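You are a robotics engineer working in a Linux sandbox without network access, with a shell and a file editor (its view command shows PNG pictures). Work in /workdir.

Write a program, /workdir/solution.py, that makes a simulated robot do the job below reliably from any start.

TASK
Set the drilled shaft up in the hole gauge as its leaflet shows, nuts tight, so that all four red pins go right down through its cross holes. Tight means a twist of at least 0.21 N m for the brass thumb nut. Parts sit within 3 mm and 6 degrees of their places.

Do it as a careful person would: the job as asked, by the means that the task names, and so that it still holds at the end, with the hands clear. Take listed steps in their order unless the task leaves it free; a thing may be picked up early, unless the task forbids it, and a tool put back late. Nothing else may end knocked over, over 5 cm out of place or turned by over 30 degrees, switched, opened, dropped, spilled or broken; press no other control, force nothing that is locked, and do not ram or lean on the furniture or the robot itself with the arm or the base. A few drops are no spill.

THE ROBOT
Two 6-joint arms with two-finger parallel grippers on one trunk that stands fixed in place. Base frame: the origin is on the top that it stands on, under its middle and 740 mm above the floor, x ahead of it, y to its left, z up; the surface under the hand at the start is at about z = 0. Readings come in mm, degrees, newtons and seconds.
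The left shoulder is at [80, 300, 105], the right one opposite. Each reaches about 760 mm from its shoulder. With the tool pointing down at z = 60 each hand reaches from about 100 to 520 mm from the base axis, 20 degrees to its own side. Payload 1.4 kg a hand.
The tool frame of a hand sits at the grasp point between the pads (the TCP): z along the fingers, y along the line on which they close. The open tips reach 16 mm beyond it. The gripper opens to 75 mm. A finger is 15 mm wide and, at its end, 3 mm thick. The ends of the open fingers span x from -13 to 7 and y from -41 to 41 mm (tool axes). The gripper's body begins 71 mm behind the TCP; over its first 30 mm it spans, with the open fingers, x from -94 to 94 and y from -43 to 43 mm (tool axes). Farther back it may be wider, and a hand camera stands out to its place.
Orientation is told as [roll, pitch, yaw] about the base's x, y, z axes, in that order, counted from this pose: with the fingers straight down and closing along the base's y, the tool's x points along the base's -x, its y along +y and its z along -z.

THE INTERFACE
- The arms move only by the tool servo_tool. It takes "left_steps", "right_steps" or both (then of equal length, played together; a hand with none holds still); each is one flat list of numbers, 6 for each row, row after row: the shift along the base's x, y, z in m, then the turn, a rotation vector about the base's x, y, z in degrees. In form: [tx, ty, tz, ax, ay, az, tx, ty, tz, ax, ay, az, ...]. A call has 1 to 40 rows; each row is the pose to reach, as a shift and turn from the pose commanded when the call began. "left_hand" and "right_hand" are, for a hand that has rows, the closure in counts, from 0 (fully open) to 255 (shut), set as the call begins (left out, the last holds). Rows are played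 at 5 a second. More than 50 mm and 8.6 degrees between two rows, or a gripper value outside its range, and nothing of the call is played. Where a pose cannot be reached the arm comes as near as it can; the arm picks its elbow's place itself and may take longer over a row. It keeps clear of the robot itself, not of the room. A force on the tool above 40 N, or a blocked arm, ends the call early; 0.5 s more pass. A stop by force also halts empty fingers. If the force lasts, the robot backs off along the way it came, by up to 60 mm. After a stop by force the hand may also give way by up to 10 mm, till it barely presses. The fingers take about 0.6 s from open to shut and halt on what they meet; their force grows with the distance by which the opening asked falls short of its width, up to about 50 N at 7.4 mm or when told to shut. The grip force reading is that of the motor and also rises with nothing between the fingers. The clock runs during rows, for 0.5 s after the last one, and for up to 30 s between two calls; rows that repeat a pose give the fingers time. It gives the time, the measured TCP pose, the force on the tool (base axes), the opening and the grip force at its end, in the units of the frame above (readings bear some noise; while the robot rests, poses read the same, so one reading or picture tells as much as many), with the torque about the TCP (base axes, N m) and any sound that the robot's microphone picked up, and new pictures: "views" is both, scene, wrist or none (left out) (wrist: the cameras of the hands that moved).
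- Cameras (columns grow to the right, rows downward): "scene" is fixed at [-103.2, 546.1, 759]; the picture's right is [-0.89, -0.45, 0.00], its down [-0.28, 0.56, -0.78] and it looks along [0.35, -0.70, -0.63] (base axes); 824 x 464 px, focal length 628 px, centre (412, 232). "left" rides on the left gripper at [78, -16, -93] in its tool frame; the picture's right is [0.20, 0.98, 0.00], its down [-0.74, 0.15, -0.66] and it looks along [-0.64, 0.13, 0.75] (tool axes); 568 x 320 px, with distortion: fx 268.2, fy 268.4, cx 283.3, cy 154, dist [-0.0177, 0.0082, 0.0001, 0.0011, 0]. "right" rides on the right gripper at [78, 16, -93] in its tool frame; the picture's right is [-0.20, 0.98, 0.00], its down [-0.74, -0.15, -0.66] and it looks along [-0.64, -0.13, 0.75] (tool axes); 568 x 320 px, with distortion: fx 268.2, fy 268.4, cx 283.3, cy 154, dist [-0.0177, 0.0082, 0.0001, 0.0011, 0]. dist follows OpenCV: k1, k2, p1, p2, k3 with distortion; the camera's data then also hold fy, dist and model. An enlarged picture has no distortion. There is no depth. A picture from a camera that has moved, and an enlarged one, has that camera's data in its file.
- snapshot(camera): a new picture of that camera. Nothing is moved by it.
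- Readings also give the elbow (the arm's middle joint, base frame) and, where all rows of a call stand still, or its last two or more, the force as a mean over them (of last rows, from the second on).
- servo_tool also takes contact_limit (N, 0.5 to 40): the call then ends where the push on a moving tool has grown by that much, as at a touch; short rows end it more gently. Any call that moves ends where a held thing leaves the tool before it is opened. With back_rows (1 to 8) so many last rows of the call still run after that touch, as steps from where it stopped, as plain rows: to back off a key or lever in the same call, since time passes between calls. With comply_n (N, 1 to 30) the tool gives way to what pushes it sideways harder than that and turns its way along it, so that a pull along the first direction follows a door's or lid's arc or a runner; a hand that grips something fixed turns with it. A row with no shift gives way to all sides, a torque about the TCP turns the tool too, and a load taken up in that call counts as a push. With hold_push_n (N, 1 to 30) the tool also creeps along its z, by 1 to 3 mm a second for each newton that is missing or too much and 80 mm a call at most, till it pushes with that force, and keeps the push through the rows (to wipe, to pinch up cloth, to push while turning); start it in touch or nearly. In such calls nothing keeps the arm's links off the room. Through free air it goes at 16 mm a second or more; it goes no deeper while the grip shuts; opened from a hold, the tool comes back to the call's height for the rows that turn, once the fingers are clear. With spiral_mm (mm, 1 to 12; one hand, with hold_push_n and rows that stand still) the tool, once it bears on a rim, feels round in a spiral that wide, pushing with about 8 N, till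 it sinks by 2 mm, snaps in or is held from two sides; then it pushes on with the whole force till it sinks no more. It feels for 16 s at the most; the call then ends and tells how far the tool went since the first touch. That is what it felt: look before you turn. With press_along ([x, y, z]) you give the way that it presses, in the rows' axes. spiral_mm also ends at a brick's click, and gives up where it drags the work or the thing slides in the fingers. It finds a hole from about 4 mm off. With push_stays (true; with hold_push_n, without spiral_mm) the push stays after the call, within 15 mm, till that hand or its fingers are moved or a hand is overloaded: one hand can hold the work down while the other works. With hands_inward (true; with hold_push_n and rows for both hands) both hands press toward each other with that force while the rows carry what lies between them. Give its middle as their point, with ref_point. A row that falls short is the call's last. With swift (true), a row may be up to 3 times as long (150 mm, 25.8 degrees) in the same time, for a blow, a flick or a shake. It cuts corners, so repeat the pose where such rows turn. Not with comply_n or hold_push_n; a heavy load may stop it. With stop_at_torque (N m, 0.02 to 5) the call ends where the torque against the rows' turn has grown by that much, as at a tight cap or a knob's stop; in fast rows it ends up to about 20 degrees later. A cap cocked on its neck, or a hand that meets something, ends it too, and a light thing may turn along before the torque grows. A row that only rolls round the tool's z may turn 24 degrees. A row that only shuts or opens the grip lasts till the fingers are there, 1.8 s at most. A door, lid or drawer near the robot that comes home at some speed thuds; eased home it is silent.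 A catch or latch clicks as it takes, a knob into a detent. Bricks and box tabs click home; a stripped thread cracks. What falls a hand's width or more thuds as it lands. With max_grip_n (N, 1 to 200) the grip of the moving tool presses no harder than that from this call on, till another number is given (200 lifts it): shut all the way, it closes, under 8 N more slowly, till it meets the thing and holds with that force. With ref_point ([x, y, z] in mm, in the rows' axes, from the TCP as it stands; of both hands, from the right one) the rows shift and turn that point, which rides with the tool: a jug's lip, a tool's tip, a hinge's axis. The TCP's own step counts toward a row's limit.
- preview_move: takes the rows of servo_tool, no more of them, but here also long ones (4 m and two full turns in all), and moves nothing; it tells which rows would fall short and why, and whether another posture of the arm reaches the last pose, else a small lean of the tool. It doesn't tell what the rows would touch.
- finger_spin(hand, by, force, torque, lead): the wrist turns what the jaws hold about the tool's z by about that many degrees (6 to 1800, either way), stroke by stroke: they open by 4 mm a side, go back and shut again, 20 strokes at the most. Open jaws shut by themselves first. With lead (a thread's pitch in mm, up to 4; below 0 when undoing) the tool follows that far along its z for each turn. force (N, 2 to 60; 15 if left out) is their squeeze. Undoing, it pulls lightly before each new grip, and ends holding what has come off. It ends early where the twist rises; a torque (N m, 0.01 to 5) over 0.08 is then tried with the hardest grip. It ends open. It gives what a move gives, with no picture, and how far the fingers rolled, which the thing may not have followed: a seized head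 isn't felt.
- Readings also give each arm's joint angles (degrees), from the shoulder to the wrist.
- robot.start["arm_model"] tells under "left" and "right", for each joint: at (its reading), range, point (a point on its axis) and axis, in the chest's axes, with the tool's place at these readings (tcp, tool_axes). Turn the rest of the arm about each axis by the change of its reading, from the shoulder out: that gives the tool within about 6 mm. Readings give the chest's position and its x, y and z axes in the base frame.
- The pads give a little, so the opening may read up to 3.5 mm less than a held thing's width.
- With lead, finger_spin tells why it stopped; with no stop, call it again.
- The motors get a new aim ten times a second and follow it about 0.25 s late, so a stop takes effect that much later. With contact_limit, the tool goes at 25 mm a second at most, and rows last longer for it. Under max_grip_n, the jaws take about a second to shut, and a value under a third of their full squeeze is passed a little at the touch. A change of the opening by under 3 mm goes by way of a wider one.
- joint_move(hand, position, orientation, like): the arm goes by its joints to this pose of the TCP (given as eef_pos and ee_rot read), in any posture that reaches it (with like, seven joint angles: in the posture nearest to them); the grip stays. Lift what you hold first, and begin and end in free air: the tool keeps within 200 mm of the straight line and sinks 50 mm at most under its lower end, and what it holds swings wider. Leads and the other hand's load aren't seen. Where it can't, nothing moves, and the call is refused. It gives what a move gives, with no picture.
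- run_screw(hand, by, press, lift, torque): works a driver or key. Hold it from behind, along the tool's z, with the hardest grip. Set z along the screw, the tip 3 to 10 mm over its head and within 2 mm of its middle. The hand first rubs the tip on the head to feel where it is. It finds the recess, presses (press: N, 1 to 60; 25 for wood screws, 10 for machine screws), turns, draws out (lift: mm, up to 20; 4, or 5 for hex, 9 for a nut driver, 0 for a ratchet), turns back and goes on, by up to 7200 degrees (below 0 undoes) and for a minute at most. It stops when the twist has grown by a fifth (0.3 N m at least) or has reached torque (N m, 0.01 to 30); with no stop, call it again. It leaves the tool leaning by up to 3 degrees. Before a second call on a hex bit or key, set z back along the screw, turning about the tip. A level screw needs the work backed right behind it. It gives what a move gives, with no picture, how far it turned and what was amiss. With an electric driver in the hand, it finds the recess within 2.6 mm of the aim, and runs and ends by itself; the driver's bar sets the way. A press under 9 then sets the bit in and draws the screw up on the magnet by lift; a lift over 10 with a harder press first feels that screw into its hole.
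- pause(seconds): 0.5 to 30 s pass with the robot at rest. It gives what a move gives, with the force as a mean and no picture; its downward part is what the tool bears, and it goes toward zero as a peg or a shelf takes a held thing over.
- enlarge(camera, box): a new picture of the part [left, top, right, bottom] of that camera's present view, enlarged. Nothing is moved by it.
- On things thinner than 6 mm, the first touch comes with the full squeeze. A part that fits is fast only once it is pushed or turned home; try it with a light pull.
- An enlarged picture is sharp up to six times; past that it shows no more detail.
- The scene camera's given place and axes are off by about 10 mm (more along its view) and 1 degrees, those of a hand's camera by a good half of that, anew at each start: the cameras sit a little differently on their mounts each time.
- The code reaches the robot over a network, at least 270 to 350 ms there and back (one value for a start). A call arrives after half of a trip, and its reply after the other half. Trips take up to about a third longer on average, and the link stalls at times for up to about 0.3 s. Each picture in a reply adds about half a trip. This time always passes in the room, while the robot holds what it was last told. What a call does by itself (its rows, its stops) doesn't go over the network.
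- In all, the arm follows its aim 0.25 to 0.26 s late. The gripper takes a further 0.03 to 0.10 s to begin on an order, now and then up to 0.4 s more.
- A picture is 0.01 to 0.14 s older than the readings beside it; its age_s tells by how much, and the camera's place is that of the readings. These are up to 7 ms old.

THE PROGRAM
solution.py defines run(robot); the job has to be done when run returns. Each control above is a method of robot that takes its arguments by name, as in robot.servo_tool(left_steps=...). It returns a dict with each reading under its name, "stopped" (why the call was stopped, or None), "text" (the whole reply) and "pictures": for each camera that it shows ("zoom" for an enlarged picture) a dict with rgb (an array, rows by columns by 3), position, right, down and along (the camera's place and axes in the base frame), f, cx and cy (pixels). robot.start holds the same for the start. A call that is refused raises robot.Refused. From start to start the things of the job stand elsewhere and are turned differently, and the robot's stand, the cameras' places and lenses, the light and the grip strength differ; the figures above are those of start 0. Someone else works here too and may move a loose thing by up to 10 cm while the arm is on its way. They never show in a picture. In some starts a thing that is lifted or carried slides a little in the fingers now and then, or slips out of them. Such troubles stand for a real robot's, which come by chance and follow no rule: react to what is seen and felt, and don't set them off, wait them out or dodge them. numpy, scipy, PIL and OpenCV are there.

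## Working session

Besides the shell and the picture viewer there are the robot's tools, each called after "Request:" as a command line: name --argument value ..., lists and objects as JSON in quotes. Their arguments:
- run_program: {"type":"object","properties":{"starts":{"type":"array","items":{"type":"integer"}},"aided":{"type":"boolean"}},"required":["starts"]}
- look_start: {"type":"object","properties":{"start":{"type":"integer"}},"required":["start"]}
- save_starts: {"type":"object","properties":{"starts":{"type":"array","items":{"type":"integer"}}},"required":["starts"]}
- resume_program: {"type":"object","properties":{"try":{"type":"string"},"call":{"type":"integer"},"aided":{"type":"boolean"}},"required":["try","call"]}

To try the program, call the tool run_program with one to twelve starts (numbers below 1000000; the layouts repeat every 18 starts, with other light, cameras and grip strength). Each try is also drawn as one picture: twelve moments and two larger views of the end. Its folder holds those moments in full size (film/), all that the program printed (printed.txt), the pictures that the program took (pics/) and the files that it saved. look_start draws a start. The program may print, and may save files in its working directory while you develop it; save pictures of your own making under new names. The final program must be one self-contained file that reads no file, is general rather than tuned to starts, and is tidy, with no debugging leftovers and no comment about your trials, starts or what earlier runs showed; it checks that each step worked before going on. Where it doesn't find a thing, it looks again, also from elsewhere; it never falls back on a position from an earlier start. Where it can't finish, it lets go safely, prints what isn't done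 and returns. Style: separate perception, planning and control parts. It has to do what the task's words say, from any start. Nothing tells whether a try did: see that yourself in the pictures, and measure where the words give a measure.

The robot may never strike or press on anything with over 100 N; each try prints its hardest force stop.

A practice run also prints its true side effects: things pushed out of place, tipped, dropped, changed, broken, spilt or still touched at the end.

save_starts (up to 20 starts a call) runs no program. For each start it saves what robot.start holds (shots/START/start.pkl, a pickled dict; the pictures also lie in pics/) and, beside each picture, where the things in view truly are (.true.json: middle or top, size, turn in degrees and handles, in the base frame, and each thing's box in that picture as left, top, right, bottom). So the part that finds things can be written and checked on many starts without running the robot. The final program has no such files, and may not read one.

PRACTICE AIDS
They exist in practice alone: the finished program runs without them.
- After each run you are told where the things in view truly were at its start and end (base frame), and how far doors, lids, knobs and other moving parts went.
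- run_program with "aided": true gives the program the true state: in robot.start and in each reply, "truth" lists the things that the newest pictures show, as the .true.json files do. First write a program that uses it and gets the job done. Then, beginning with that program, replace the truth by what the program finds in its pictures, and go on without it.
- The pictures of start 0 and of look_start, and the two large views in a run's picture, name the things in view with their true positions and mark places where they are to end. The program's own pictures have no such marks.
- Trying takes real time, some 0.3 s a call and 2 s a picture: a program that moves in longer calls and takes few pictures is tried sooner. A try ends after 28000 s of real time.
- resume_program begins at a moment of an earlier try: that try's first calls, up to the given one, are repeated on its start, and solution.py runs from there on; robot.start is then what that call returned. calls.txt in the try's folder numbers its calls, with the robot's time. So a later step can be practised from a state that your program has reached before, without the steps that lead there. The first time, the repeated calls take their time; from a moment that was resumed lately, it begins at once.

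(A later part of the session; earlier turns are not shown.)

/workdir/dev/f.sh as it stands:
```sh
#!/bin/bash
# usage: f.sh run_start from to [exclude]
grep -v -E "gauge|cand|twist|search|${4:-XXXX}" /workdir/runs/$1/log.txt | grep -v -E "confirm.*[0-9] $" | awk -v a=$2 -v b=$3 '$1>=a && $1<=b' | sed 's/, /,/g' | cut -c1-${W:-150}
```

Request:
run_program --starts '[22,34,23,12,0,20]'

```text
start 22: the program ran to its end; ended at 1510 s after 574 calls; force stops 0; side effects: none; picture: runs/015_start22/film.png
truly, at the start (base frame, mm): vee block middle [372.0, -48.0, 15.0], turned 106.0 degrees; vee block middle [239.0, -249.0, 15.0], turned -15.0 degrees; drilled shaft middle [427.0, 65.0, 21.0], turned -90.0 degrees; gauge bar middle [427.0, -190.0, 6.0], turned -90.0 degrees; check pin middle [117.0, 136.0, 7.0], turned -96.0 degrees; check pin middle [369.0, 157.0, 30.0], turned 81.0 degrees; check pin middle [319.0, 120.0, 30.0], turned 81.0 degrees; check pin middle [363.0, 114.0, 30.0], turned 81.0 degrees; brass thumb nut middle [348.0, -259.0, 8.0], turned 134.0 degrees; brass thumb nut middle [284.0, -318.0, 8.0], turned -166.0 degrees; long pillar middle [382.0, 256.0, 52.0], turned 90.0 degrees; roller shaft middle [382.0, 368.0, 75.0], turned 90.0 degrees; toothed pulley middle [322.0, 368.0, 15.0], turned 90.0 degrees; kitting board middle [292.0, 312.0, 17.0], turned -90.0 degrees; feed roller middle [262.0, 312.0, 19.0], turned 90.0 degrees; short sleeve middle [262.0, 368.0, 23.0], turned 90.0 degrees
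truly, at the end (base frame, mm): vee block middle [287.0, 1.0, 33.0], turned 90.0 degrees; vee block middle [287.0, -121.0, 33.0], turned -90.0 degrees; gauge bar middle [286.0, -60.0, 59.0], turned -90.0 degrees; check pin middle [287.0, -73.0, 60.0], turned 79.0 degrees; check pin middle [286.0, -21.0, 60.0], turned -96.0 degrees; check pin middle [286.0, -47.0, 60.0], turned 28.0 degrees; check pin middle [287.0, -99.0, 60.0], turned 77.0 degrees; brass thumb nut middle [287.0, 41.0, 73.0], turned 178.0 degrees; brass thumb nut middle [286.0, -161.0, 73.0], turned -115.0 degrees; feed unit base middle [261.0, 510.0, 63.0], turned -90.0 degrees; roller shaft middle [382.0, 368.0, 75.0], turned 90.0 degrees; short sleeve middle [262.0, 368.0, 23.0], turned 90.0 degrees; toothed pulley middle [322.0, 368.0, 15.0], turned 90.0 degrees; bronze bush middle [202.0, 368.0, 17.0], turned 90.0 degrees; top plate middle [381.0, 510.0, 5.0], turned -90.0 degrees; feed roller middle [262.0, 312.0, 19.0], turned 90.0 degrees
Trying again: the left arm fell short of a pose
Trying again: the left arm fell short of a pose
Trying again: the right arm finds no free way
The shaft is set up, with all four pins down.
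seated 10 clock 1509.6

start 34: the program ran to its end; ended at 1624 s after 581 calls; force stops 0; side effects: none; picture: runs/015_start34/film.png
truly, at the start (base frame, mm): vee block middle [126.0, -492.0, 15.0], turned 1.0 degrees; vee block middle [261.0, -485.0, 15.0], turned -51.0 degrees; drilled shaft middle [427.0, -135.0, 21.0], turned -90.0 degrees; gauge bar middle [414.0, -389.0, 6.0], turned -94.0 degrees; check pin middle [149.0, -4.0, 7.0], turned 162.0 degrees; check pin middle [292.0, 3.0, 30.0], turned -14.0 degrees; check pin middle [103.0, -169.0, 7.0], turned -123.0 degrees; check pin middle [378.0, -78.0, 7.0], turned 158.0 degrees; brass thumb nut middle [319.0, -424.0, 8.0], turned 101.0 degrees; brass thumb nut middle [336.0, -487.0, 8.0], turned -2.0 degrees; top plate middle [382.0, 310.0, 5.0], turned -90.0 degrees; roller shaft middle [382.0, 168.0, 75.0], turned 90.0 degrees; hole gauge base middle [286.0, -260.0, 39.0], turned -90.0 degrees; roller shaft middle [382.0, 452.0, 75.0], turned 90.0 degrees; feed roller leaflet middle [570.0, 310.0, 133.0], turned -90.0 degrees; toothed pulley middle [322.0, 168.0, 15.0], turned 90.0 degrees
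truly, at the end (base frame, mm): vee block middle [286.0, -199.0, 33.0], turned 90.0 degrees; vee block middle [286.0, -321.0, 33.0], turned -90.0 degrees; drilled shaft middle [286.0, -260.0, 44.0], turned -90.0 degrees; gauge bar middle [286.0, -260.0, 59.0], turned 90.0 degrees; check pin middle [286.0, -299.0, 60.0], turned 148.0 degrees; check pin middle [286.0, -247.0, 60.0], turned 90.0 degrees; check pin middle [286.0, -273.0, 60.0], turned 36.0 degrees; check pin middle [286.0, -221.0, 60.0], turned 90.0 degrees; brass thumb nut middle [287.0, -159.0, 73.0], turned -168.0 degrees; brass thumb nut middle [286.0, -361.0, 73.0], turned -73.0 degrees; top plate middle [382.0, 310.0, 5.0], turned -90.0 degrees; hole gauge base middle [286.0, -260.0, 39.0], turned -90.0 degrees; roller shaft middle [382.0, 168.0, 75.0], turned 90.0 degrees; short sleeve middle [262.0, 168.0, 23.0], turned 90.0 degrees; toothed pulley middle [322.0, 168.0, 15.0], turned 90.0 degrees; bronze bush middle [202.0, 168.0, 17.0], turned 90.0 degrees
Trying again: the left arm fell short of a pose
Trying again: the right arm fell short of a pose
Trying again: the right arm was stopped in row 4 (right hand): the arm was blocked (arm near the robot's body); the commanded pose is now the measured one
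Trying again: the right arm was stopped in row 8 (right hand): the arm was blocked (arm near the robot's body); the commanded pose is now the measured one
The shaft is set up, with all four pins down.
seated 10 clock 1624.0

start 23: the program ran to its end; ended at 775 s after 232 calls; force stops 0; side effects: none; picture: runs/015_start23/film.png
truly, at the start (base frame, mm): vee block middle [150.0, -221.0, 15.0], turned -21.0 degrees; vee block middle [298.0, -381.0, 15.0], turned 49.0 degrees; drilled shaft middle [384.0, 157.0, 21.0], turned -102.0 degrees; gauge bar middle [401.0, -139.0, 6.0], turned -89.0 degrees; check pin middle [98.0, 176.0, 7.0], turned -25.0 degrees; check pin middle [316.0, 233.0, 7.0], turned 163.0 degrees; check pin middle [239.0, 168.0, 30.0], turned 90.0 degrees; check pin middle [300.0, 145.0, 7.0], turned -45.0 degrees; brass thumb nut middle [333.0, -119.0, 8.0], turned -18.0 degrees; brass thumb nut middle [294.0, -242.0, 8.0], turned -18.0 degrees; long pillar middle [332.0, 306.0, 52.0], turned 90.0 degrees; roller shaft middle [332.0, 418.0, 75.0], turned 90.0 degrees; single shaft rest middle [384.0, 157.0, 12.0], turned -102.0 degrees; pin holder middle [261.0, 190.0, 18.0], turned -90.0 degrees; kitting board middle [242.0, 362.0, 17.0], turned -90.0 degrees; short sleeve middle [212.0, 418.0, 23.0], turned 90.0 degrees
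truly, at the end (base frame, mm): vee block middle [287.0, -440.0, 10.0], turned 180.0 degrees; vee block middle [237.0, 51.0, 33.0], turned 90.0 degrees; drilled shaft middle [384.0, 157.0, 21.0], turned -102.0 degrees; gauge bar middle [401.0, -139.0, 6.0], turned -89.0 degrees; check pin middle [98.0, 176.0, 7.0], turned -25.0 degrees; check pin middle [316.0, 233.0, 7.0], turned 163.0 degrees; check pin middle [239.0, 168.0, 30.0], turned 90.0 degrees; check pin middle [300.0, 145.0, 7.0], turned -45.0 degrees; brass thumb nut middle [333.0, -119.0, 8.0], turned -18.0 degrees; brass thumb nut middle [294.0, -242.0, 8.0], turned -18.0 degrees; roller shaft middle [332.0, 418.0, 75.0], turned 90.0 degrees; toothed pulley middle [272.0, 418.0, 15.0], turned 90.0 degrees; feed roller middle [212.0, 362.0, 19.0], turned 90.0 degrees; kitting board middle [242.0, 362.0, 17.0], turned -90.0 degrees; long pillar middle [332.0, 306.0, 52.0], turned 90.0 degrees; top plate middle [331.0, 560.0, 5.0], turned -90.0 degrees
Trying again: the left arm fell short of a pose
Trying again: the left arm fell short of a pose
Trying again: the left arm fell short of a pose
Trying again: the left arm fell short of a pose
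Trying again: the left arm fell short of a pose
Trying again: the left arm fell short of a pose
Trying again: the left arm was stopped in row 3 (left hand): the arm was blocked (arm near the other arm); the commanded pose is now the measured one
Trying again: the left arm fell short of a pose
Trying again: the left arm fell short of a pose
Trying again: the left arm fell short of a pose
Trying again: the right arm was stopped in row 10 (right hand): the held thing left the tool; the commanded pose is now the measured one
Trying again: the right arm finds no free way
Trying again: no vee block was found that a hand can bring in
Trying again: no vee block was found that a hand can bring in
Trying again: no vee block was found that a hand can bring in
Trying again: no vee block was found that a hand can bring in
Trying again: no vee block was found that a hand can bring in
Stopping: too many tries
Not done: vee block 1, shaft, bar, thumb nut 1, thumb nut 2, pin 1, pin 2, pin 3, pin 4
seated 1 clock 775.3

start 12: the program ran to its end; ended at 783 s after 243 calls; force stops 0; side effects: none; picture: runs/015_start12/film.png
truly, at the start (base frame, mm): vee block middle [189.0, -52.0, 15.0], turned -35.0 degrees; vee block middle [181.0, -184.0, 15.0], turned -9.0 degrees; drilled shaft middle [427.0, 120.0, 21.0], turned -91.0 degrees; gauge bar middle [421.0, -112.0, 6.0], turned -88.0 degrees; check pin middle [161.0, 227.0, 7.0], turned -25.0 degrees; check pin middle [352.0, 238.0, 30.0], turned 90.0 degrees; check pin middle [307.0, 194.0, 30.0], turned 90.0 degrees; check pin middle [359.0, 156.0, 7.0], turned -87.0 degrees; brass thumb nut middle [350.0, -234.0, 8.0], turned 46.0 degrees; brass thumb nut middle [335.0, -170.0, 8.0], turned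 -95.0 degrees; long pillar middle [382.0, 306.0, 52.0], turned 90.0 degrees; thumb nut middle [322.0, 306.0, 16.0], turned 90.0 degrees; roller shaft middle [382.0, 418.0, 75.0], turned 90.0 degrees; pin holder middle [330.0, 216.0, 18.0], turned -90.0 degrees; kitting board middle [292.0, 362.0, 17.0], turned -90.0 degrees; toothed pulley middle [322.0, 418.0, 15.0], turned 90.0 degrees
truly, at the end (base frame, mm): vee block middle [287.0, 51.0, 33.0], turned -90.0 degrees; vee block middle [286.0, -71.0, 33.0], turned 90.0 degrees; gauge bar middle [287.0, -10.0, 59.0], turned -90.0 degrees; check pin middle [161.0, 227.0, 7.0], turned -25.0 degrees; check pin middle [352.0, 238.0, 30.0], turned 90.0 degrees; check pin middle [307.0, 194.0, 30.0], turned 90.0 degrees; check pin middle [359.0, 156.0, 7.0], turned -87.0 degrees; brass thumb nut middle [335.0, -170.0, 8.0], turned -95.0 degrees; roller shaft middle [382.0, 418.0, 75.0], turned 90.0 degrees; short sleeve middle [262.0, 418.0, 23.0], turned 90.0 degrees; toothed pulley middle [322.0, 418.0, 15.0], turned 90.0 degrees; bronze bush middle [202.0, 418.0, 17.0], turned 90.0 degrees; feed roller middle [262.0, 362.0, 19.0], turned 90.0 degrees; kitting board middle [292.0, 362.0, 17.0], turned -90.0 degrees; feed roller middle [202.0, 362.0, 19.0], turned 90.0 degrees; feed unit base middle [262.0, 560.0, 63.0], turned -90.0 degrees
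Trying again: no bar was found that a hand can bring in
Trying again: no bar was found that a hand can bring in
Trying again: no bar was found that a hand can bring in
Trying again: no bar was found that a hand can bring in
Trying again: no bar was found that a hand can bring in
Trying again: no bar was found that a hand can bring in
Trying again: no bar was found that a hand can bring in
Trying again: no bar was found that a hand can bring in
Trying again: no bar was found that a hand can bring in
Trying again: no bar was found that a hand can bring in
Trying again: no bar was found that a hand can bring in
Trying again: no bar was found that a hand can bring in
Trying again: no bar was found that a hand can bring in
Stopping: too many tries
Not done: bar, thumb nut 1, thumb nut 2, pin 1, pin 2, pin 3, pin 4
seated 3 clock 782.4

start 0: the program ran to its end; ended at 1784 s after 752 calls; force stops 0; side effects: none; picture: runs/015_start0/film.png
truly, at the start (base frame, mm): vee block middle [157.0, -589.0, 15.0], turned -4.0 degrees; vee block middle [190.0, -242.0, 15.0], turned -93.0 degrees; drilled shaft middle [424.0, -240.0, 21.0], turned -82.0 degrees; gauge bar middle [404.0, -483.0, 6.0], turned -99.0 degrees; check pin middle [225.0, -142.0, 7.0], turned 175.0 degrees; check pin middle [372.0, -124.0, 7.0], turned -177.0 degrees; check pin middle [276.0, -177.0, 30.0], turned 96.0 degrees; check pin middle [372.0, -155.0, 7.0], turned 88.0 degrees; brass thumb nut middle [296.0, -565.0, 8.0], turned 57.0 degrees; brass thumb nut middle [350.0, -641.0, 8.0], turned 47.0 degrees; roller shaft middle [382.0, 352.0, 75.0], turned 90.0 degrees; single shaft rest middle [424.0, -240.0, 12.0], turned -82.0 degrees; toothed pulley middle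 [322.0, 352.0, 15.0], turned 90.0 degrees; top plate middle [382.0, 210.0, 5.0], turned -90.0 degrees; hole gauge base middle [287.0, -360.0, 39.0], turned -90.0 degrees; long pillar middle [382.0, 464.0, 52.0], turned 90.0 degrees
truly, at the end (base frame, mm): vee block middle [286.0, -299.0, 33.0], turned 90.0 degrees; vee block middle [287.0, -421.0, 33.0], turned 90.0 degrees; drilled shaft middle [287.0, -360.0, 44.0], turned 90.0 degrees; gauge bar middle [287.0, -360.0, 59.0], turned -90.0 degrees; check pin middle [287.0, -399.0, 60.0], turned 116.0 degrees; check pin middle [286.0, -346.0, 60.0], turned 105.0 degrees; check pin middle [287.0, -373.0, 60.0], turned -24.0 degrees; check pin middle [299.0, -20.0, 15.0], turned 131.0 degrees; brass thumb nut middle [287.0, -259.0, 73.0], turned 153.0 degrees; brass thumb nut middle [286.0, -461.0, 73.0], turned -89.0 degrees; roller shaft middle [382.0, 352.0, 75.0], turned 90.0 degrees; hole gauge base middle [286.0, -360.0, 39.0], turned -90.0 degrees; feed unit base middle [262.0, 210.0, 63.0], turned -90.0 degrees; top plate middle [382.0, 210.0, 5.0], turned -90.0 degrees; single shaft rest middle [424.0, -240.0, 12.0], turned -82.0 degrees; hole gauge leaflet middle [572.0, -368.0, 133.0], turned -91.0 degrees
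Trying again: the right arm fell short of a pose
Trying again: the right arm fell short of a pose
Trying again: the right arm fell short of a pose
Trying again: the right arm was stopped in row 34 (right hand): the held thing left the tool; the commanded pose is now the measured one
Trying again: the right arm cannot reach [ 203. -194.  277.]
Trying again: no pin was found that a hand can bring in
Trying again: no pin was found that a hand can bring in
Trying again: no pin was found that a hand can bring in
Trying again: no pin was found that a hand can bring in
Trying again: no pin was found that a hand can bring in
Trying again: no pin was found that a hand can bring in
Trying again: no pin was found that a hand can bring in
Trying again: no pin was found that a hand can bring in
Trying again: no pin was found that a hand can bring in
Trying again: no pin was found that a hand can bring in
Trying again: no pin was found that a hand can bring in
Trying again: no pin was found that a hand can bring in
Trying again: no pin was found that a hand can bring in
Trying again: no pin was found that a hand can bring in
Trying again: no pin was found that a hand can bring in
Trying again: no pin was found that a hand can bring in
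Stopping: too many tries
Not done: pin 4
seated 9 clock 1784.1

start 20: the program ran to its end; ended at 988 s after 279 calls; force stops 1, the hardest at 40 N; side effects: none; picture: runs/015_start20/film.png
truly, at the start (base frame, mm): vee block middle [167.0, 57.0, 15.0], turned 70.0 degrees; vee block middle [193.0, -267.0, 15.0], turned 148.0 degrees; drilled shaft middle [433.0, 120.0, 21.0], turned -74.0 degrees; gauge bar middle [444.0, -255.0, 6.0], turned 96.0 degrees; check pin middle [256.0, 187.0, 7.0], turned 150.0 degrees; check pin middle [345.0, 204.0, 7.0], turned 113.0 degrees; check pin middle [205.0, 108.0, 7.0], turned 117.0 degrees; check pin middle [318.0, 90.0, 7.0], turned -80.0 degrees; brass thumb nut middle [345.0, -281.0, 8.0], turned 72.0 degrees; brass thumb nut middle [372.0, -189.0, 8.0], turned 44.0 degrees; long pillar middle [382.0, 256.0, 52.0], turned 90.0 degrees; roller shaft middle [382.0, 368.0, 75.0], turned 90.0 degrees; toothed pulley middle [322.0, 368.0, 15.0], turned 90.0 degrees; kitting board middle [292.0, 312.0, 17.0], turned -90.0 degrees; feed roller middle [262.0, 312.0, 19.0], turned 90.0 degrees; pin holder middle [311.0, 140.0, 18.0], turned -90.0 degrees
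truly, at the end (base frame, mm): vee block middle [287.0, -121.0, 33.0], turned 90.0 degrees; vee block middle [286.0, 1.0, 33.0], turned -90.0 degrees; drilled shaft middle [155.0, 10.0, 5.0], turned -74.0 degrees; gauge bar middle [444.0, -255.0, 6.0], turned 96.0 degrees; check pin middle [256.0, 187.0, 7.0], turned 150.0 degrees; check pin middle [345.0, 204.0, 7.0], turned 113.0 degrees; check pin middle [205.0, 108.0, 7.0], turned 117.0 degrees; check pin middle [318.0, 90.0, 7.0], turned -80.0 degrees; brass thumb nut middle [345.0, -281.0, 8.0], turned 72.0 degrees; brass thumb nut middle [372.0, -189.0, 8.0], turned 44.0 degrees; roller shaft middle [382.0, 368.0, 75.0], turned 90.0 degrees; feed unit base middle [261.0, 510.0, 63.0], turned -90.0 degrees; short sleeve middle [262.0, 368.0, 23.0], turned 90.0 degrees; bronze bush middle [202.0, 368.0, 17.0], turned 90.0 degrees; top plate middle [381.0, 510.0, 5.0], turned -90.0 degrees; feed roller middle [262.0, 312.0, 19.0], turned 90.0 degrees
Trying again: the right arm was stopped in row 16 (right hand): the force on the tool passed its limit at 40 N (the readings are from after the stop); the commanded pose is now the measured one
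Trying again: the shaft cannot be lined up
Trying again: no shaft was found that a hand can bring in
Trying again: no shaft was found that a hand can bring in
Trying again: no shaft was found that a hand can bring in
Trying again: no shaft was found that a hand can bring in
Trying again: no shaft was found that a hand can bring in
Trying again: no shaft was found that a hand can bring in
Trying again: no shaft was found that a hand can bring in
Trying again: no shaft was found that a hand can bring in
Trying again: no shaft was found that a hand can bring in
Trying again: no shaft was found that a hand can bring in
Trying again: no shaft was found that a hand can bring in
Trying again: no shaft was found that a hand can bring in
Stopping: too many tries
Not done: shaft, bar, thumb nut 1, thumb nut 2, pin 1, pin 2, pin 3, pin 4
seated 2 clock 988.0
```

View /workdir/runs/015_start22/film.png

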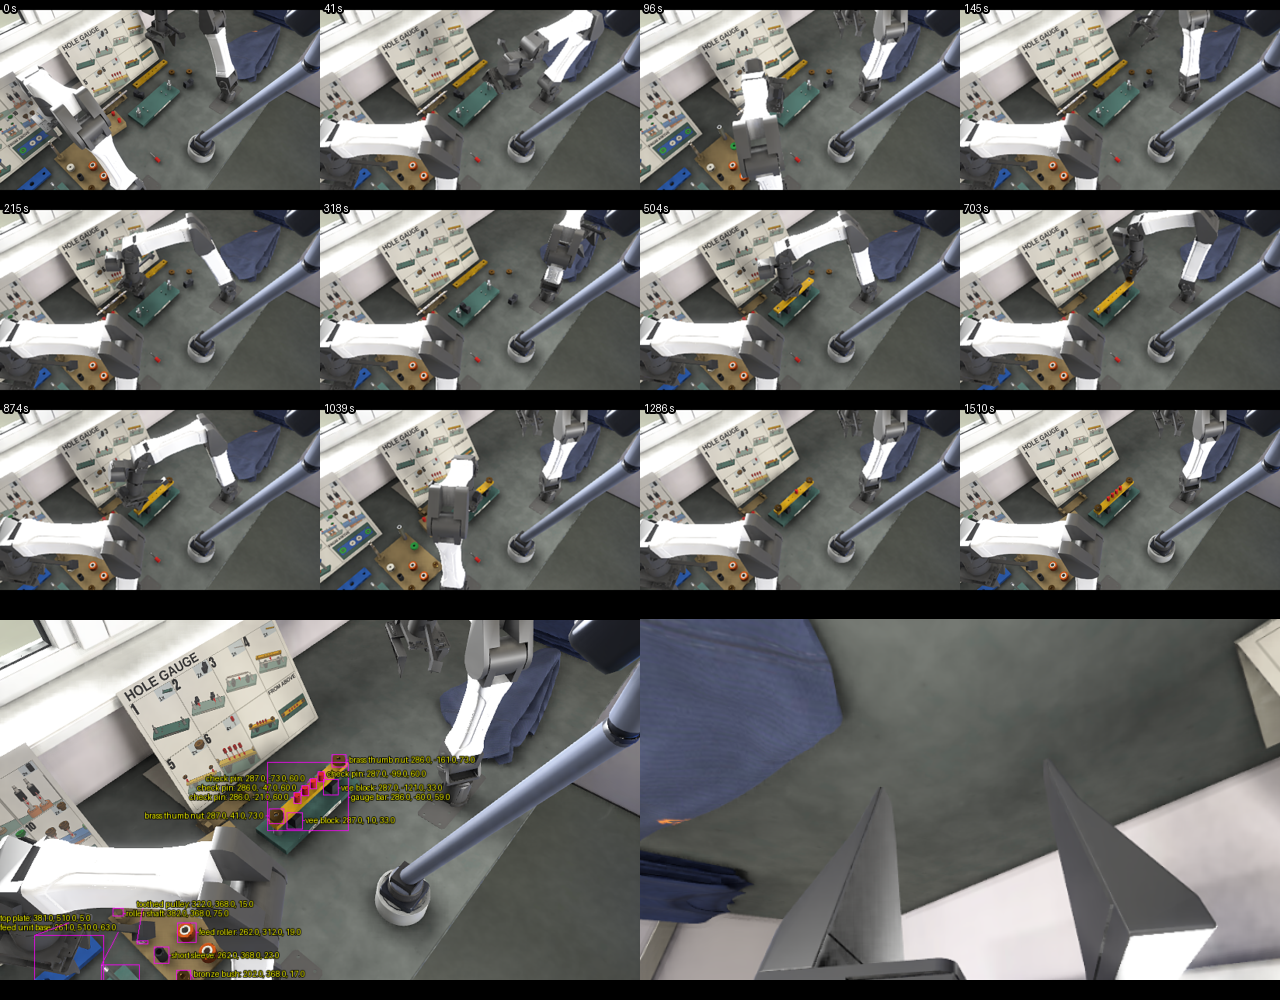

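```bash
cd /workdir/dev; for s in 22 34 23 0; do echo == $s; grep -E "calibrated|short|blocked" ../runs/015_start$s/log.txt | grep -v -E "MOVE|TROUBLE" | sed 's/, /,/g; s/the arm would meet/meet/; s/another posture of the arm reaches the last pose/AP/; s/no clear posture reaches the last pose from here/NC/; s/; the commanded pose is now the measured one//' | cut -c1-230; done
```

```text
== 22
  39 calibrated right 4 0.65 frame [283.5,-61.7,0.0] -89.9 off [0.0,0.2,-1.5,1.5,0.2,0.3] mount [-0.5,-5.0,-9.0,0.3,-0.2,0.2]
  65 calibrated right 11 0.39 frame [283.8,-60.0,0.0] -90.3 off [0.0,0.1,-2.0,1.1,0.3,0.6] mount [-0.5,-6.2,-8.5,0.2,-0.2,0.4]
  95 calibrated left 4 0.61 frame [283.8,-60.0,0.0] -90.3 off [0.5,-0.8,-1.5,-1.6,-0.9,0.7] mount [2.9,-4.7,2.2,-0.1,0.1,-0.3]
 122 calibrated left 11 0.34 frame [283.8,-60.0,0.0] -90.3 off [0.4,-0.7,-1.8,-2.5,-0.8,0.8] mount [2.2,-4.9,2.0,-0.1,0.1,-0.0]
1132 short ["row 6 (row 6: meet the robot's body; short by 5.0 mm and 1.0 degrees)"] [96.5,-21.9,146.6,58.4,125.9,90.5]
1135 short ["row 1 (row 1: meet the robot's body; short by 3.0 mm and 0.0 degrees)"] [96.7,-22.3,146.8,58.4,125.9,90.5]
== 34
  34 calibrated right 4 0.42 frame [280.5,-263.9,0.0] -91.0 off [-0.1,-0.6,-0.6,0.7,1.0,-0.9] mount [1.4,-4.1,3.2,0.6,-0.2,-0.3]
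  60 calibrated right 11 0.46 frame [280.9,-263.7,0.0] -90.9 off [-0.0,-0.3,-0.7,0.7,1.0,-1.0] mount [1.2,-4.2,2.7,0.6,-0.2,-0.4]
  89 calibrated left 0 inf frame [280.9,-263.7,0.0] -90.9 off [0.0,0.0,-1.0,0.0,0.0,0.0] mount [5.4,1.2,-0.2,0.1,0.4,0.1]
 114 calibrated left 1 0.07 frame [280.9,-263.7,0.0] -90.9 off [-0.1,0.5,0.3,0.3,-1.1,-1.2] mount [5.5,1.2,-0.2,0.1,0.4,0.1]
 144 calibrated left 18 0.65 frame [280.9,-263.7,0.0] -90.9 off [0.6,-0.1,-1.6,4.6,-0.7,-0.3] mount [5.7,0.4,-0.4,0.0,0.4,0.1]
1204 short ['row 12 (row 12: meet the other arm; short by 5.0 mm and 2.0 degrees)'] [83.5,55.0,34.2,85.2,89.7,54.2]
1240 short ["row 2 (row 2: meet the robot's body; short by 3.0 mm and 1.0 degrees)"] [100.9,-14.0,139.0,60.9,94.9,-43.9]
1244 STOP right stopped in row 4 (right hand): the arm was blocked (arm near the robot's body) 50.6 [81.0,-161.1,40.1]
1256 STOP right stopped in row 8 (right hand): the arm was blocked (arm near the robot's body) 21.5 [46.8,-97.8,109.5]
== 23
  42 calibrated right 4 0.71 frame [236.6,-10.2,0.0] -89.6 off [-0.1,0.3,-0.5,-0.3,0.5,-1.5] mount [-4.9,4.8,5.3,-0.0,0.3,0.0]
  69 calibrated right 11 0.42 frame [235.7,-12.0,0.0] -89.9 off [0.0,0.1,-1.4,0.8,0.4,-1.1] mount [-4.3,4.4,4.4,-0.1,0.2,-0.1]
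  94 calibrated left 4 0.20 frame [235.7,-12.0,0.0] -89.9 off [-0.9,-0.3,-1.2,1.0,-2.9,0.4] mount [3.2,3.1,0.2,-0.3,-0.2,-0.5]
 120 calibrated left 11 0.44 frame [235.7,-12.0,0.0] -89.9 off [-0.8,-0.5,-2.3,1.1,-2.8,0.4] mount [3.2,2.9,-0.2,-0.2,-0.2,-0.4]
 427 short ['row 9 (row 9: meet the other arm; short by 5.0 mm and 1.0 degrees)'] [77.9,43.9,67.1,42.1,76.2,-30.4]
 435 short ['row 12 (row 12: meet the other arm; short by 1.0 mm and 3.0 degrees)'] [84.6,44.7,50.1,67.6,93.0,-75.3]
 445 short ['row 1 (row 1: meet the other arm; short by 2.0 mm and 3.0 degrees)'] [84.7,45.0,41.9,77.1,93.2,-75.2]
 448 short ['row 3 (row 3: meet the other arm; short by 8.0 mm and 0.0 degrees)'] [84.6,44.8,40.4,78.6,93.3,-75.0]
 465 short ['row 2 (row 2: meet the other arm; short by 4.0 mm and 1.0 degrees)'] [78.0,43.6,68.0,41.3,76.6,-29.9]
 476 short ['row 13 (row 13: meet the other arm; short by 4.0 mm and 8.0 degrees)'] [84.9,44.8,49.8,68.4,94.0,-76.9]
 479 STOP left stopped in row 3 (left hand): the arm was blocked (arm near the other arm) 68.8 [159.5,-203.8,98.6]
 483 short ['row 2 (row 2: meet the other arm; short by 3.0 mm and 5.0 degrees)'] [84.8,44.7,49.1,69.2,94.2,-74.0]
 493 short ['row 1 (row 1: meet the other arm; short by 3.0 mm and 4.0 degrees)'] [84.7,45.0,40.1,78.8,94.2,-74.0]
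 496 short ['row 2 (row 2: meet the other arm; short by 3.0 mm and 1.0 degrees)'] [84.6,44.8,38.7,80.1,94.2,-74.1]
== 0
  35 calibrated right 3 0.86 frame [282.8,-363.3,0.0] -89.8 off [-0.2,-1.1,-0.7,-0.2,1.3,-2.5] mount [-1.2,3.3,-0.4,-0.3,0.3,-0.2]
  71 calibrated right 11 0.42 frame [286.0,-364.1,0.0] -90.3 off [0.0,-0.1,-1.2,-0.1,1.3,-2.0] mount [-1.4,2.4,-1.0,-0.4,0.3,-0.1]
  92 calibrated left 1 0.05 frame [286.0,-364.1,0.0] -90.3 off [-0.6,0.3,-0.3,1.4,0.4,-2.1] mount [5.1,0.7,-0.0,-0.0,-0.2,0.2]
 115 calibrated left 11 0.52 frame [286.0,-364.1,0.0] -90.3 off [0.9,0.5,-0.6,3.3,1.4,-0.5] mount [5.2,-0.4,-0.4,-0.3,-0.1,0.1]
1159 short ["row 17 (row 17: meet the robot's body; short by 7.0 mm and 4.0 degrees)"] [98.2,-6.4,100.9,71.5,89.7,-9.4]
1161 short ["row 2 (row 2: meet the robot's body; short by 3.0 mm and 1.0 degrees)"] [98.1,-7.0,101.5,71.1,89.7,-9.5]
1162 short ["row 2 (row 2: meet the robot's body; short by 4.0 mm and 1.0 degrees)"] [98.1,-7.5,102.1,70.6,89.7,-9.9]
```

```bash
cd /workdir/dev; grep -E "MOVE|TROUBLE|STOP" ../runs/015_start20/log.txt | cut -c1-150 | head -8;  W=170 ./f.sh 015_start20 300 470 | head -50
```

```text
 267 MOVE call 84 real 152 vee block 1 right c52 from [ 189. -263.    0.] tilt 30>30 open 66>66 w46 short 0
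 303 STOP right stopped in row 16 (right hand): the force on the tool passed its limit at 40 N (the readings are from after the stop); the commanded p
 303 TROUBLE the right arm was stopped in row 16 (right hand): the force on the tool passed its limit at 40 N (the readings are from after the stop); 
 328 MOVE call 106 real 184 vee block 2 right c15 from [ 330. -376.    2.] tilt 1>0 open 66>66 w46 short 0
 385 MOVE call 131 real 216 vee block 1 right c8 from [161.  62.   0.] tilt 1>0 open 66>66 w46 short 0
 434 MOVE call 153 real 243 shaft left c30 from [428. 128.  22.] tilt 0>0 open 30>30 w10 short 0
 495 TROUBLE the shaft cannot be lined up
 978 MOVE call 278 real 669 shaft None
 303 STOP right stopped in row 16 (right hand): the force on the tool passed its limit at 40 N (the readings are from after the stop); the commanded pose is now the measu
 303 TROUBLE the right arm was stopped in row 16 (right hand): the force on the tool passed its limit at 40 N (the readings are from after the stop); the commanded pose i
 313     load vee block s0.90 v0.88  [0.7,0.2,-0.7,-1.0,-1.0,-0.5] #62
 328 MOVE call 106 real 184 vee block 2 right c15 from [ 330. -376.    2.] tilt 1>0 open 66>66 w46 short 0
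 333     confirm vee block s0.95 v1.00 [331.4,-375.7,1.6] 169.7 #63
 341     at grip vee block s0.93 v1.00  [-3.0,0.1,1.8] #64
 345     at grip vee block s0.92 v1.00  [-1.7,0.2,2.1] #65
 347 gripped 45.7 46
 350     load vee block s0.91 v0.67  [0.1,0.0,0.1,0.1,-0.8,0.3] #66
 362     load vee block s0.95 v0.67  [0.0,-0.1,-0.1,-0.3,0.1,-0.3] #67
 362   sight vee block 2 [[-1.4,3.4,25.8],[-1.1,3.4,25.6]] cmd [0.7,1.3,21.9] F [0.3,0.9,-0.6] w 45.7
 366     load vee block s0.91 v0.67  [-0.6,-0.1,0.5,0.2,0.9,0.1] #69
 366   sight vee block 2 [[-2.8,-0.7,11.0],[-2.8,-0.7,10.6]] cmd [-2.3,-0.6,11.4] F [0.9,-0.3,-1.6] w 45.7
 370     load vee block s0.92 v0.67  [-0.0,0.0,0.0,0.0,0.0,-0.0] #71
 370   sight vee block 2 [[-0.2,-0.5,10.7],[-0.2,-0.5,10.6]] cmd [-0.3,-0.4,11.5] F [-1.7,-3.3,-2.4] w 45.7
 374     load vee block s0.94 v0.67  [-0.0,0.0,0.0,0.1,0.0,0.0] #73
 374   sight vee block 2 [[0.2,-0.3,0.4],[0.2,-0.3,0.5]] cmd [1.0,0.4,0.9] F [-0.9,-2.5,-2.1] w 45.7
 377     load vee block s0.95 v0.67  [0.0,0.0,-0.0,0.0,-0.0,-0.0] #75
 377   sight vee block 2 [[0.4,0.2,0.2],[0.4,0.2,0.4]] cmd [0.1,-0.0,-3.5] F [-1.5,-1.5,-1.5] w 45.7
 385     check vee block s0.97 v1.00  [0.7,0.7] #78
 385 MOVE call 131 real 216 vee block 1 right c8 from [161.  62.   0.] tilt 1>0 open 66>66 w46 short 0
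 390     confirm vee block s0.91 v1.00 [160.1,62.7,0.3] 167.1 #79
 398     at grip vee block s0.95 v1.00  [0.3,-1.6,2.0] #80
 401 gripped 45.9 46
 404     load vee block s0.96 v0.85  [0.1,-0.1,-0.0,-0.4,-0.1,-0.4] #81
 410     load vee block s0.95 v0.85  [0.0,0.0,0.0,0.1,-0.1,0.1] #82
 410   sight vee block 1 [[-2.8,-0.4,25.2],[-2.8,-0.4,25.5]] cmd [-0.2,-0.2,21.3] F [0.2,0.5,-0.9] w 45.9
 414     load vee block s0.91 v0.85  [0.0,-0.0,-0.0,-0.2,0.1,-0.2] #84
 414   sight vee block 1 [[-0.1,-0.8,11.0],[-0.3,-0.8,10.7]] cmd [-0.0,-0.5,11.6] F [-0.3,0.3,-2.8] w 45.9
 418     load vee block s0.92 v0.85  [-0.0,-0.0,0.0,-0.0,0.0,-0.0] #86
 418   sight vee block 1 [[-0.2,-0.8,13.2],[-0.2,-0.8,13.2]] cmd [-0.1,-0.4,13.3] F [-1.0,-0.6,-2.4] w 45.9
 422     load vee block s0.92 v0.81  [0.0,0.0,-0.0,0.0,-0.0,0.0] #88
 422   sight vee block 1 [[0.0,0.2,5.5],[-0.1,0.2,5.6]] cmd [-0.4,-0.8,3.6] F [-0.7,-0.4,-2.0] w 45.9
 425     load vee block s0.89 v0.79  [-0.0,0.0,0.0,0.1,-0.1,0.1] #90
 425   sight vee block 1 [[0.2,0.2,0.8],[0.3,0.2,0.8]] cmd [1.2,0.4,-3.6] F [0.9,0.2,0.9] w 45.9
 434     check vee block s0.90 v1.00  [0.2,0.8] #93
 434 MOVE call 153 real 243 shaft left c30 from [428. 128.  22.] tilt 0>0 open 30>30 w10 short 0
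 448     confirm shaft s0.86 v0.85 [427.0,128.0,20.2] 178.6 #94
 456     at grip shaft s0.80 v0.90  [-1.1,-0.1,-2.3] #95
 459     at grip shaft s0.83 v0.90  [-0.3,-1.0,0.4] #96
 461 gripped 9.3 10
 464     load shaft s0.95 v0.48  [-0.2,-0.3,0.0,-3.6,-0.6,0.4] #97
 470     load shaft s0.88 v0.48  [-0.1,-0.1,0.1,-0.6,0.1,-0.0] #98
 470   sight shaft [[-0.6,3.4,30.6],[-1.2,2.8,30.5],[-0.4,3.5,25.0],[-1.1,2.9,25.0]] cmd [-0.2,1.3,25.9] F [-1.1,2.1,-1.0] w 9.3
```

```bash
cd /workdir/dev; grep -E "MOVE|TROUBLE|STOP" ../runs/015_start12/log.txt | cut -c1-150 | head -8;  grep -E " bar" ../runs/015_start12/log.txt | grep -v -E "search|TROUBLE|MOVE" | tail -n +8 | head -32 | sed 's/, /,/g' | cut -c1-140
```

```text
 184 MOVE call 66 real 105 vee block 1 right c19 from [ 170. -186.   -1.] tilt 15>15 open 66>66 w46 short 0
 244 MOVE call 90 real 139 vee block 2 right c15 from [177. -52.  -1.] tilt 1>0 open 66>66 w46 short 0
 291 MOVE call 112 real 167 shaft left c21 from [417. 116.  21.] tilt 0>0 open 30>30 w10 short 0
 355 MOVE call 138 real 200 bar right c12 from [ 410. -115.   -0.] tilt 0>0 open 48>48 w28 short 0
 776 MOVE call 242 real 478 bar None
 776 TROUBLE no bar was found that a hand can bring in
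 776 MOVE call 242 real 478 bar None
 776 TROUBLE no bar was found that a hand can bring in
 390   sight bar [[-0.5,0.1,29.4],[-0.5,1.0,30.7]] cmd [1.0,0.8,36.8] F [2.5,2.3,-0.7] w 27.8
 395     load bar s0.83 v0.49  [0.0,-0.0,-0.1,-0.3,0.0,0.0] #93
 395   sight bar [[-0.7,-1.8,25.5],[-0.7,-0.7,26.3]] cmd [-1.0,-1.2,27.0] F [-1.1,-2.8,-4.2] w 27.8
 399     load bar s0.84 v0.49  [-0.1,0.0,0.1,0.3,-0.0,0.0] #95
 399   sight bar [[-1.4,1.2,28.5],[-1.4,1.4,28.0]] cmd [-0.9,1.0,28.5] F [-1.1,-1.2,-2.9] w 27.8
 404     load bar s0.85 v0.49  [-0.0,0.0,0.0,0.0,-0.0,-0.0] #97
 404   sight bar [[0.2,0.3,28.1],[0.2,-0.4,28.6]] cmd [0.3,0.1,28.5] F [-0.8,-2.5,-3.2] w 27.8
 408     load bar s0.84 v0.49  [0.0,-0.0,0.0,-0.1,-0.0,0.0] #99
 408   sight bar [[-0.5,-0.3,19.6],[-0.5,-0.2,18.9]] cmd [0.1,-0.4,18.5] F [-0.8,-1.1,-2.5] w 27.8
 413     load bar s0.84 v0.49  [0.0,-0.0,-0.1,-0.3,0.0,0.0] #101
 413   sight bar [[-0.0,-1.6,11.5],[-0.0,-1.4,11.3]] cmd [-0.2,-1.5,9.5] F [-0.7,-1.7,-3.0] w 27.8
 417     load bar s0.86 v0.47  [0.0,-0.0,-0.0,-0.0,0.1,0.0] #103
 417   sight bar [[-0.3,-0.1,4.8],[-0.3,0.1,4.5]] cmd [0.1,0.4,1.9] F [-1.0,-0.1,-2.0] w 27.8
 421     load bar s0.88 v0.47  [-0.0,0.0,-0.0,0.1,0.1,0.0] #105
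 421   sight bar [[0.0,-0.0,0.5],[0.0,0.1,0.2]] cmd [0.4,0.2,-3.3] F [-0.4,0.5,-1.6] w 27.8
 454     cand bar s0.47 v0.77 [279.3,298.4,-0.1] 0.61 #111
 468     cand bar s0.37 v1.00 [279.7,298.9,0.3] 0.52 #115
 501     cand bar s0.39 v0.96 [287.9,299.4,-0.2] 0.48 #119
 505     cand bar s0.35 v1.00 [281.4,299.5,-0.2] 0.54 #121
 505     cand bar s0.32 v0.83 [186.4,340.8,-0.4] 0.41 #122
 536     cand bar s0.17 v0.49 [333.0,-149.8,-0.7] 0.46 #128
 541     cand bar s0.44 v0.58 [289.1,-15.8,18.7] 0.53 #130
 541     cand bar s0.18 v0.55 [300.4,-50.5,17.7] 0.41 #131
 580     cand bar s0.57 v0.49 [304.4,3.3,17.8] 0.49 #139
 591     cand bar s0.50 v0.40 [277.9,-27.0,18.5] 0.51 #141
 591     cand bar s0.25 v0.73 [305.6,-111.8,17.2] 0.45 #142
 604     cand bar s0.45 v0.80 [280.4,300.7,-0.4] 0.58 #145
 627     cand bar s0.27 v0.87 [369.6,297.0,0.5] 0.5 #149
 639     cand bar s0.14 v0.39 [266.6,-26.8,18.1] 0.47 #153
 639     cand bar s0.47 v0.54 [253.1,-27.0,17.8] 0.43 #154
 714     cand bar s0.15 v0.89 [325.0,225.2,34.4] 0.36 #163
 731     cand bar s0.19 v0.50 [388.5,177.2,-0.1] 0.42 #165
```

```bash
cd /workdir; ls; ls dev dev/src runs | head -150; wc -l dev/src/*.py dev/final.py
```

```text
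dev
pics
runs
shots
solution.py
start0
dev:
__pycache__
baseobs.pkl
build.py
dbg.py
e1.py
e2.py
e3.py
ed.py
exp.py
f.sh
final.py
finger.pkl
finger2.pkl
harness.py
kin.py
kin0.py
lg.sh
lib.py
mont.py
self.pkl
self3.pkl
sol.sh
src
src_013
t_arm.py
t_arm2.py
t_base.py
t_col.py
t_det.py
t_finger.py
t_finger0.py
t_finger2.py
t_p2.py
t_p3.py
t_p4.py
t_parts.py
t_plan.py
t_self.py
t_self2.py
t_self3.py
t_self4.py
t_self5.py
t_show.py
truth.py

dev/src:
00_head.py
10_geometry.py
20_shape.py
25_hand.py
30_parts.py
40_bench.py
50_routes.py
55_plan.py
60_control.py
70_job.py

runs:
002_start11
003_start11
004_start11
005_start0
005_start11
005_start12
005_start4
006_start11
006_start4
007_start11
007_start3
008_start11
008_start3
009_start12
009_start14
009_start17
009_start5
009_start7
009_start8
010_start4
011_start0
011_start12
011_start4
012_start4
013_start0
013_start12
013_start16
013_start4
013_start5
013_start7
014_start3
014_start5
015_start0
015_start12
015_start20
015_start22
015_start23
015_start34
    20 dev/src/00_head.py
   161 dev/src/10_geometry.py
   330 dev/src/20_shape.py
   149 dev/src/25_hand.py
   166 dev/src/30_parts.py
   340 dev/src/40_bench.py
   184 dev/src/50_routes.py
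   201 dev/src/55_plan.py
   134 dev/src/60_control.py
   455 dev/src/70_job.py
  2112 dev/final.py
  4252 total
```

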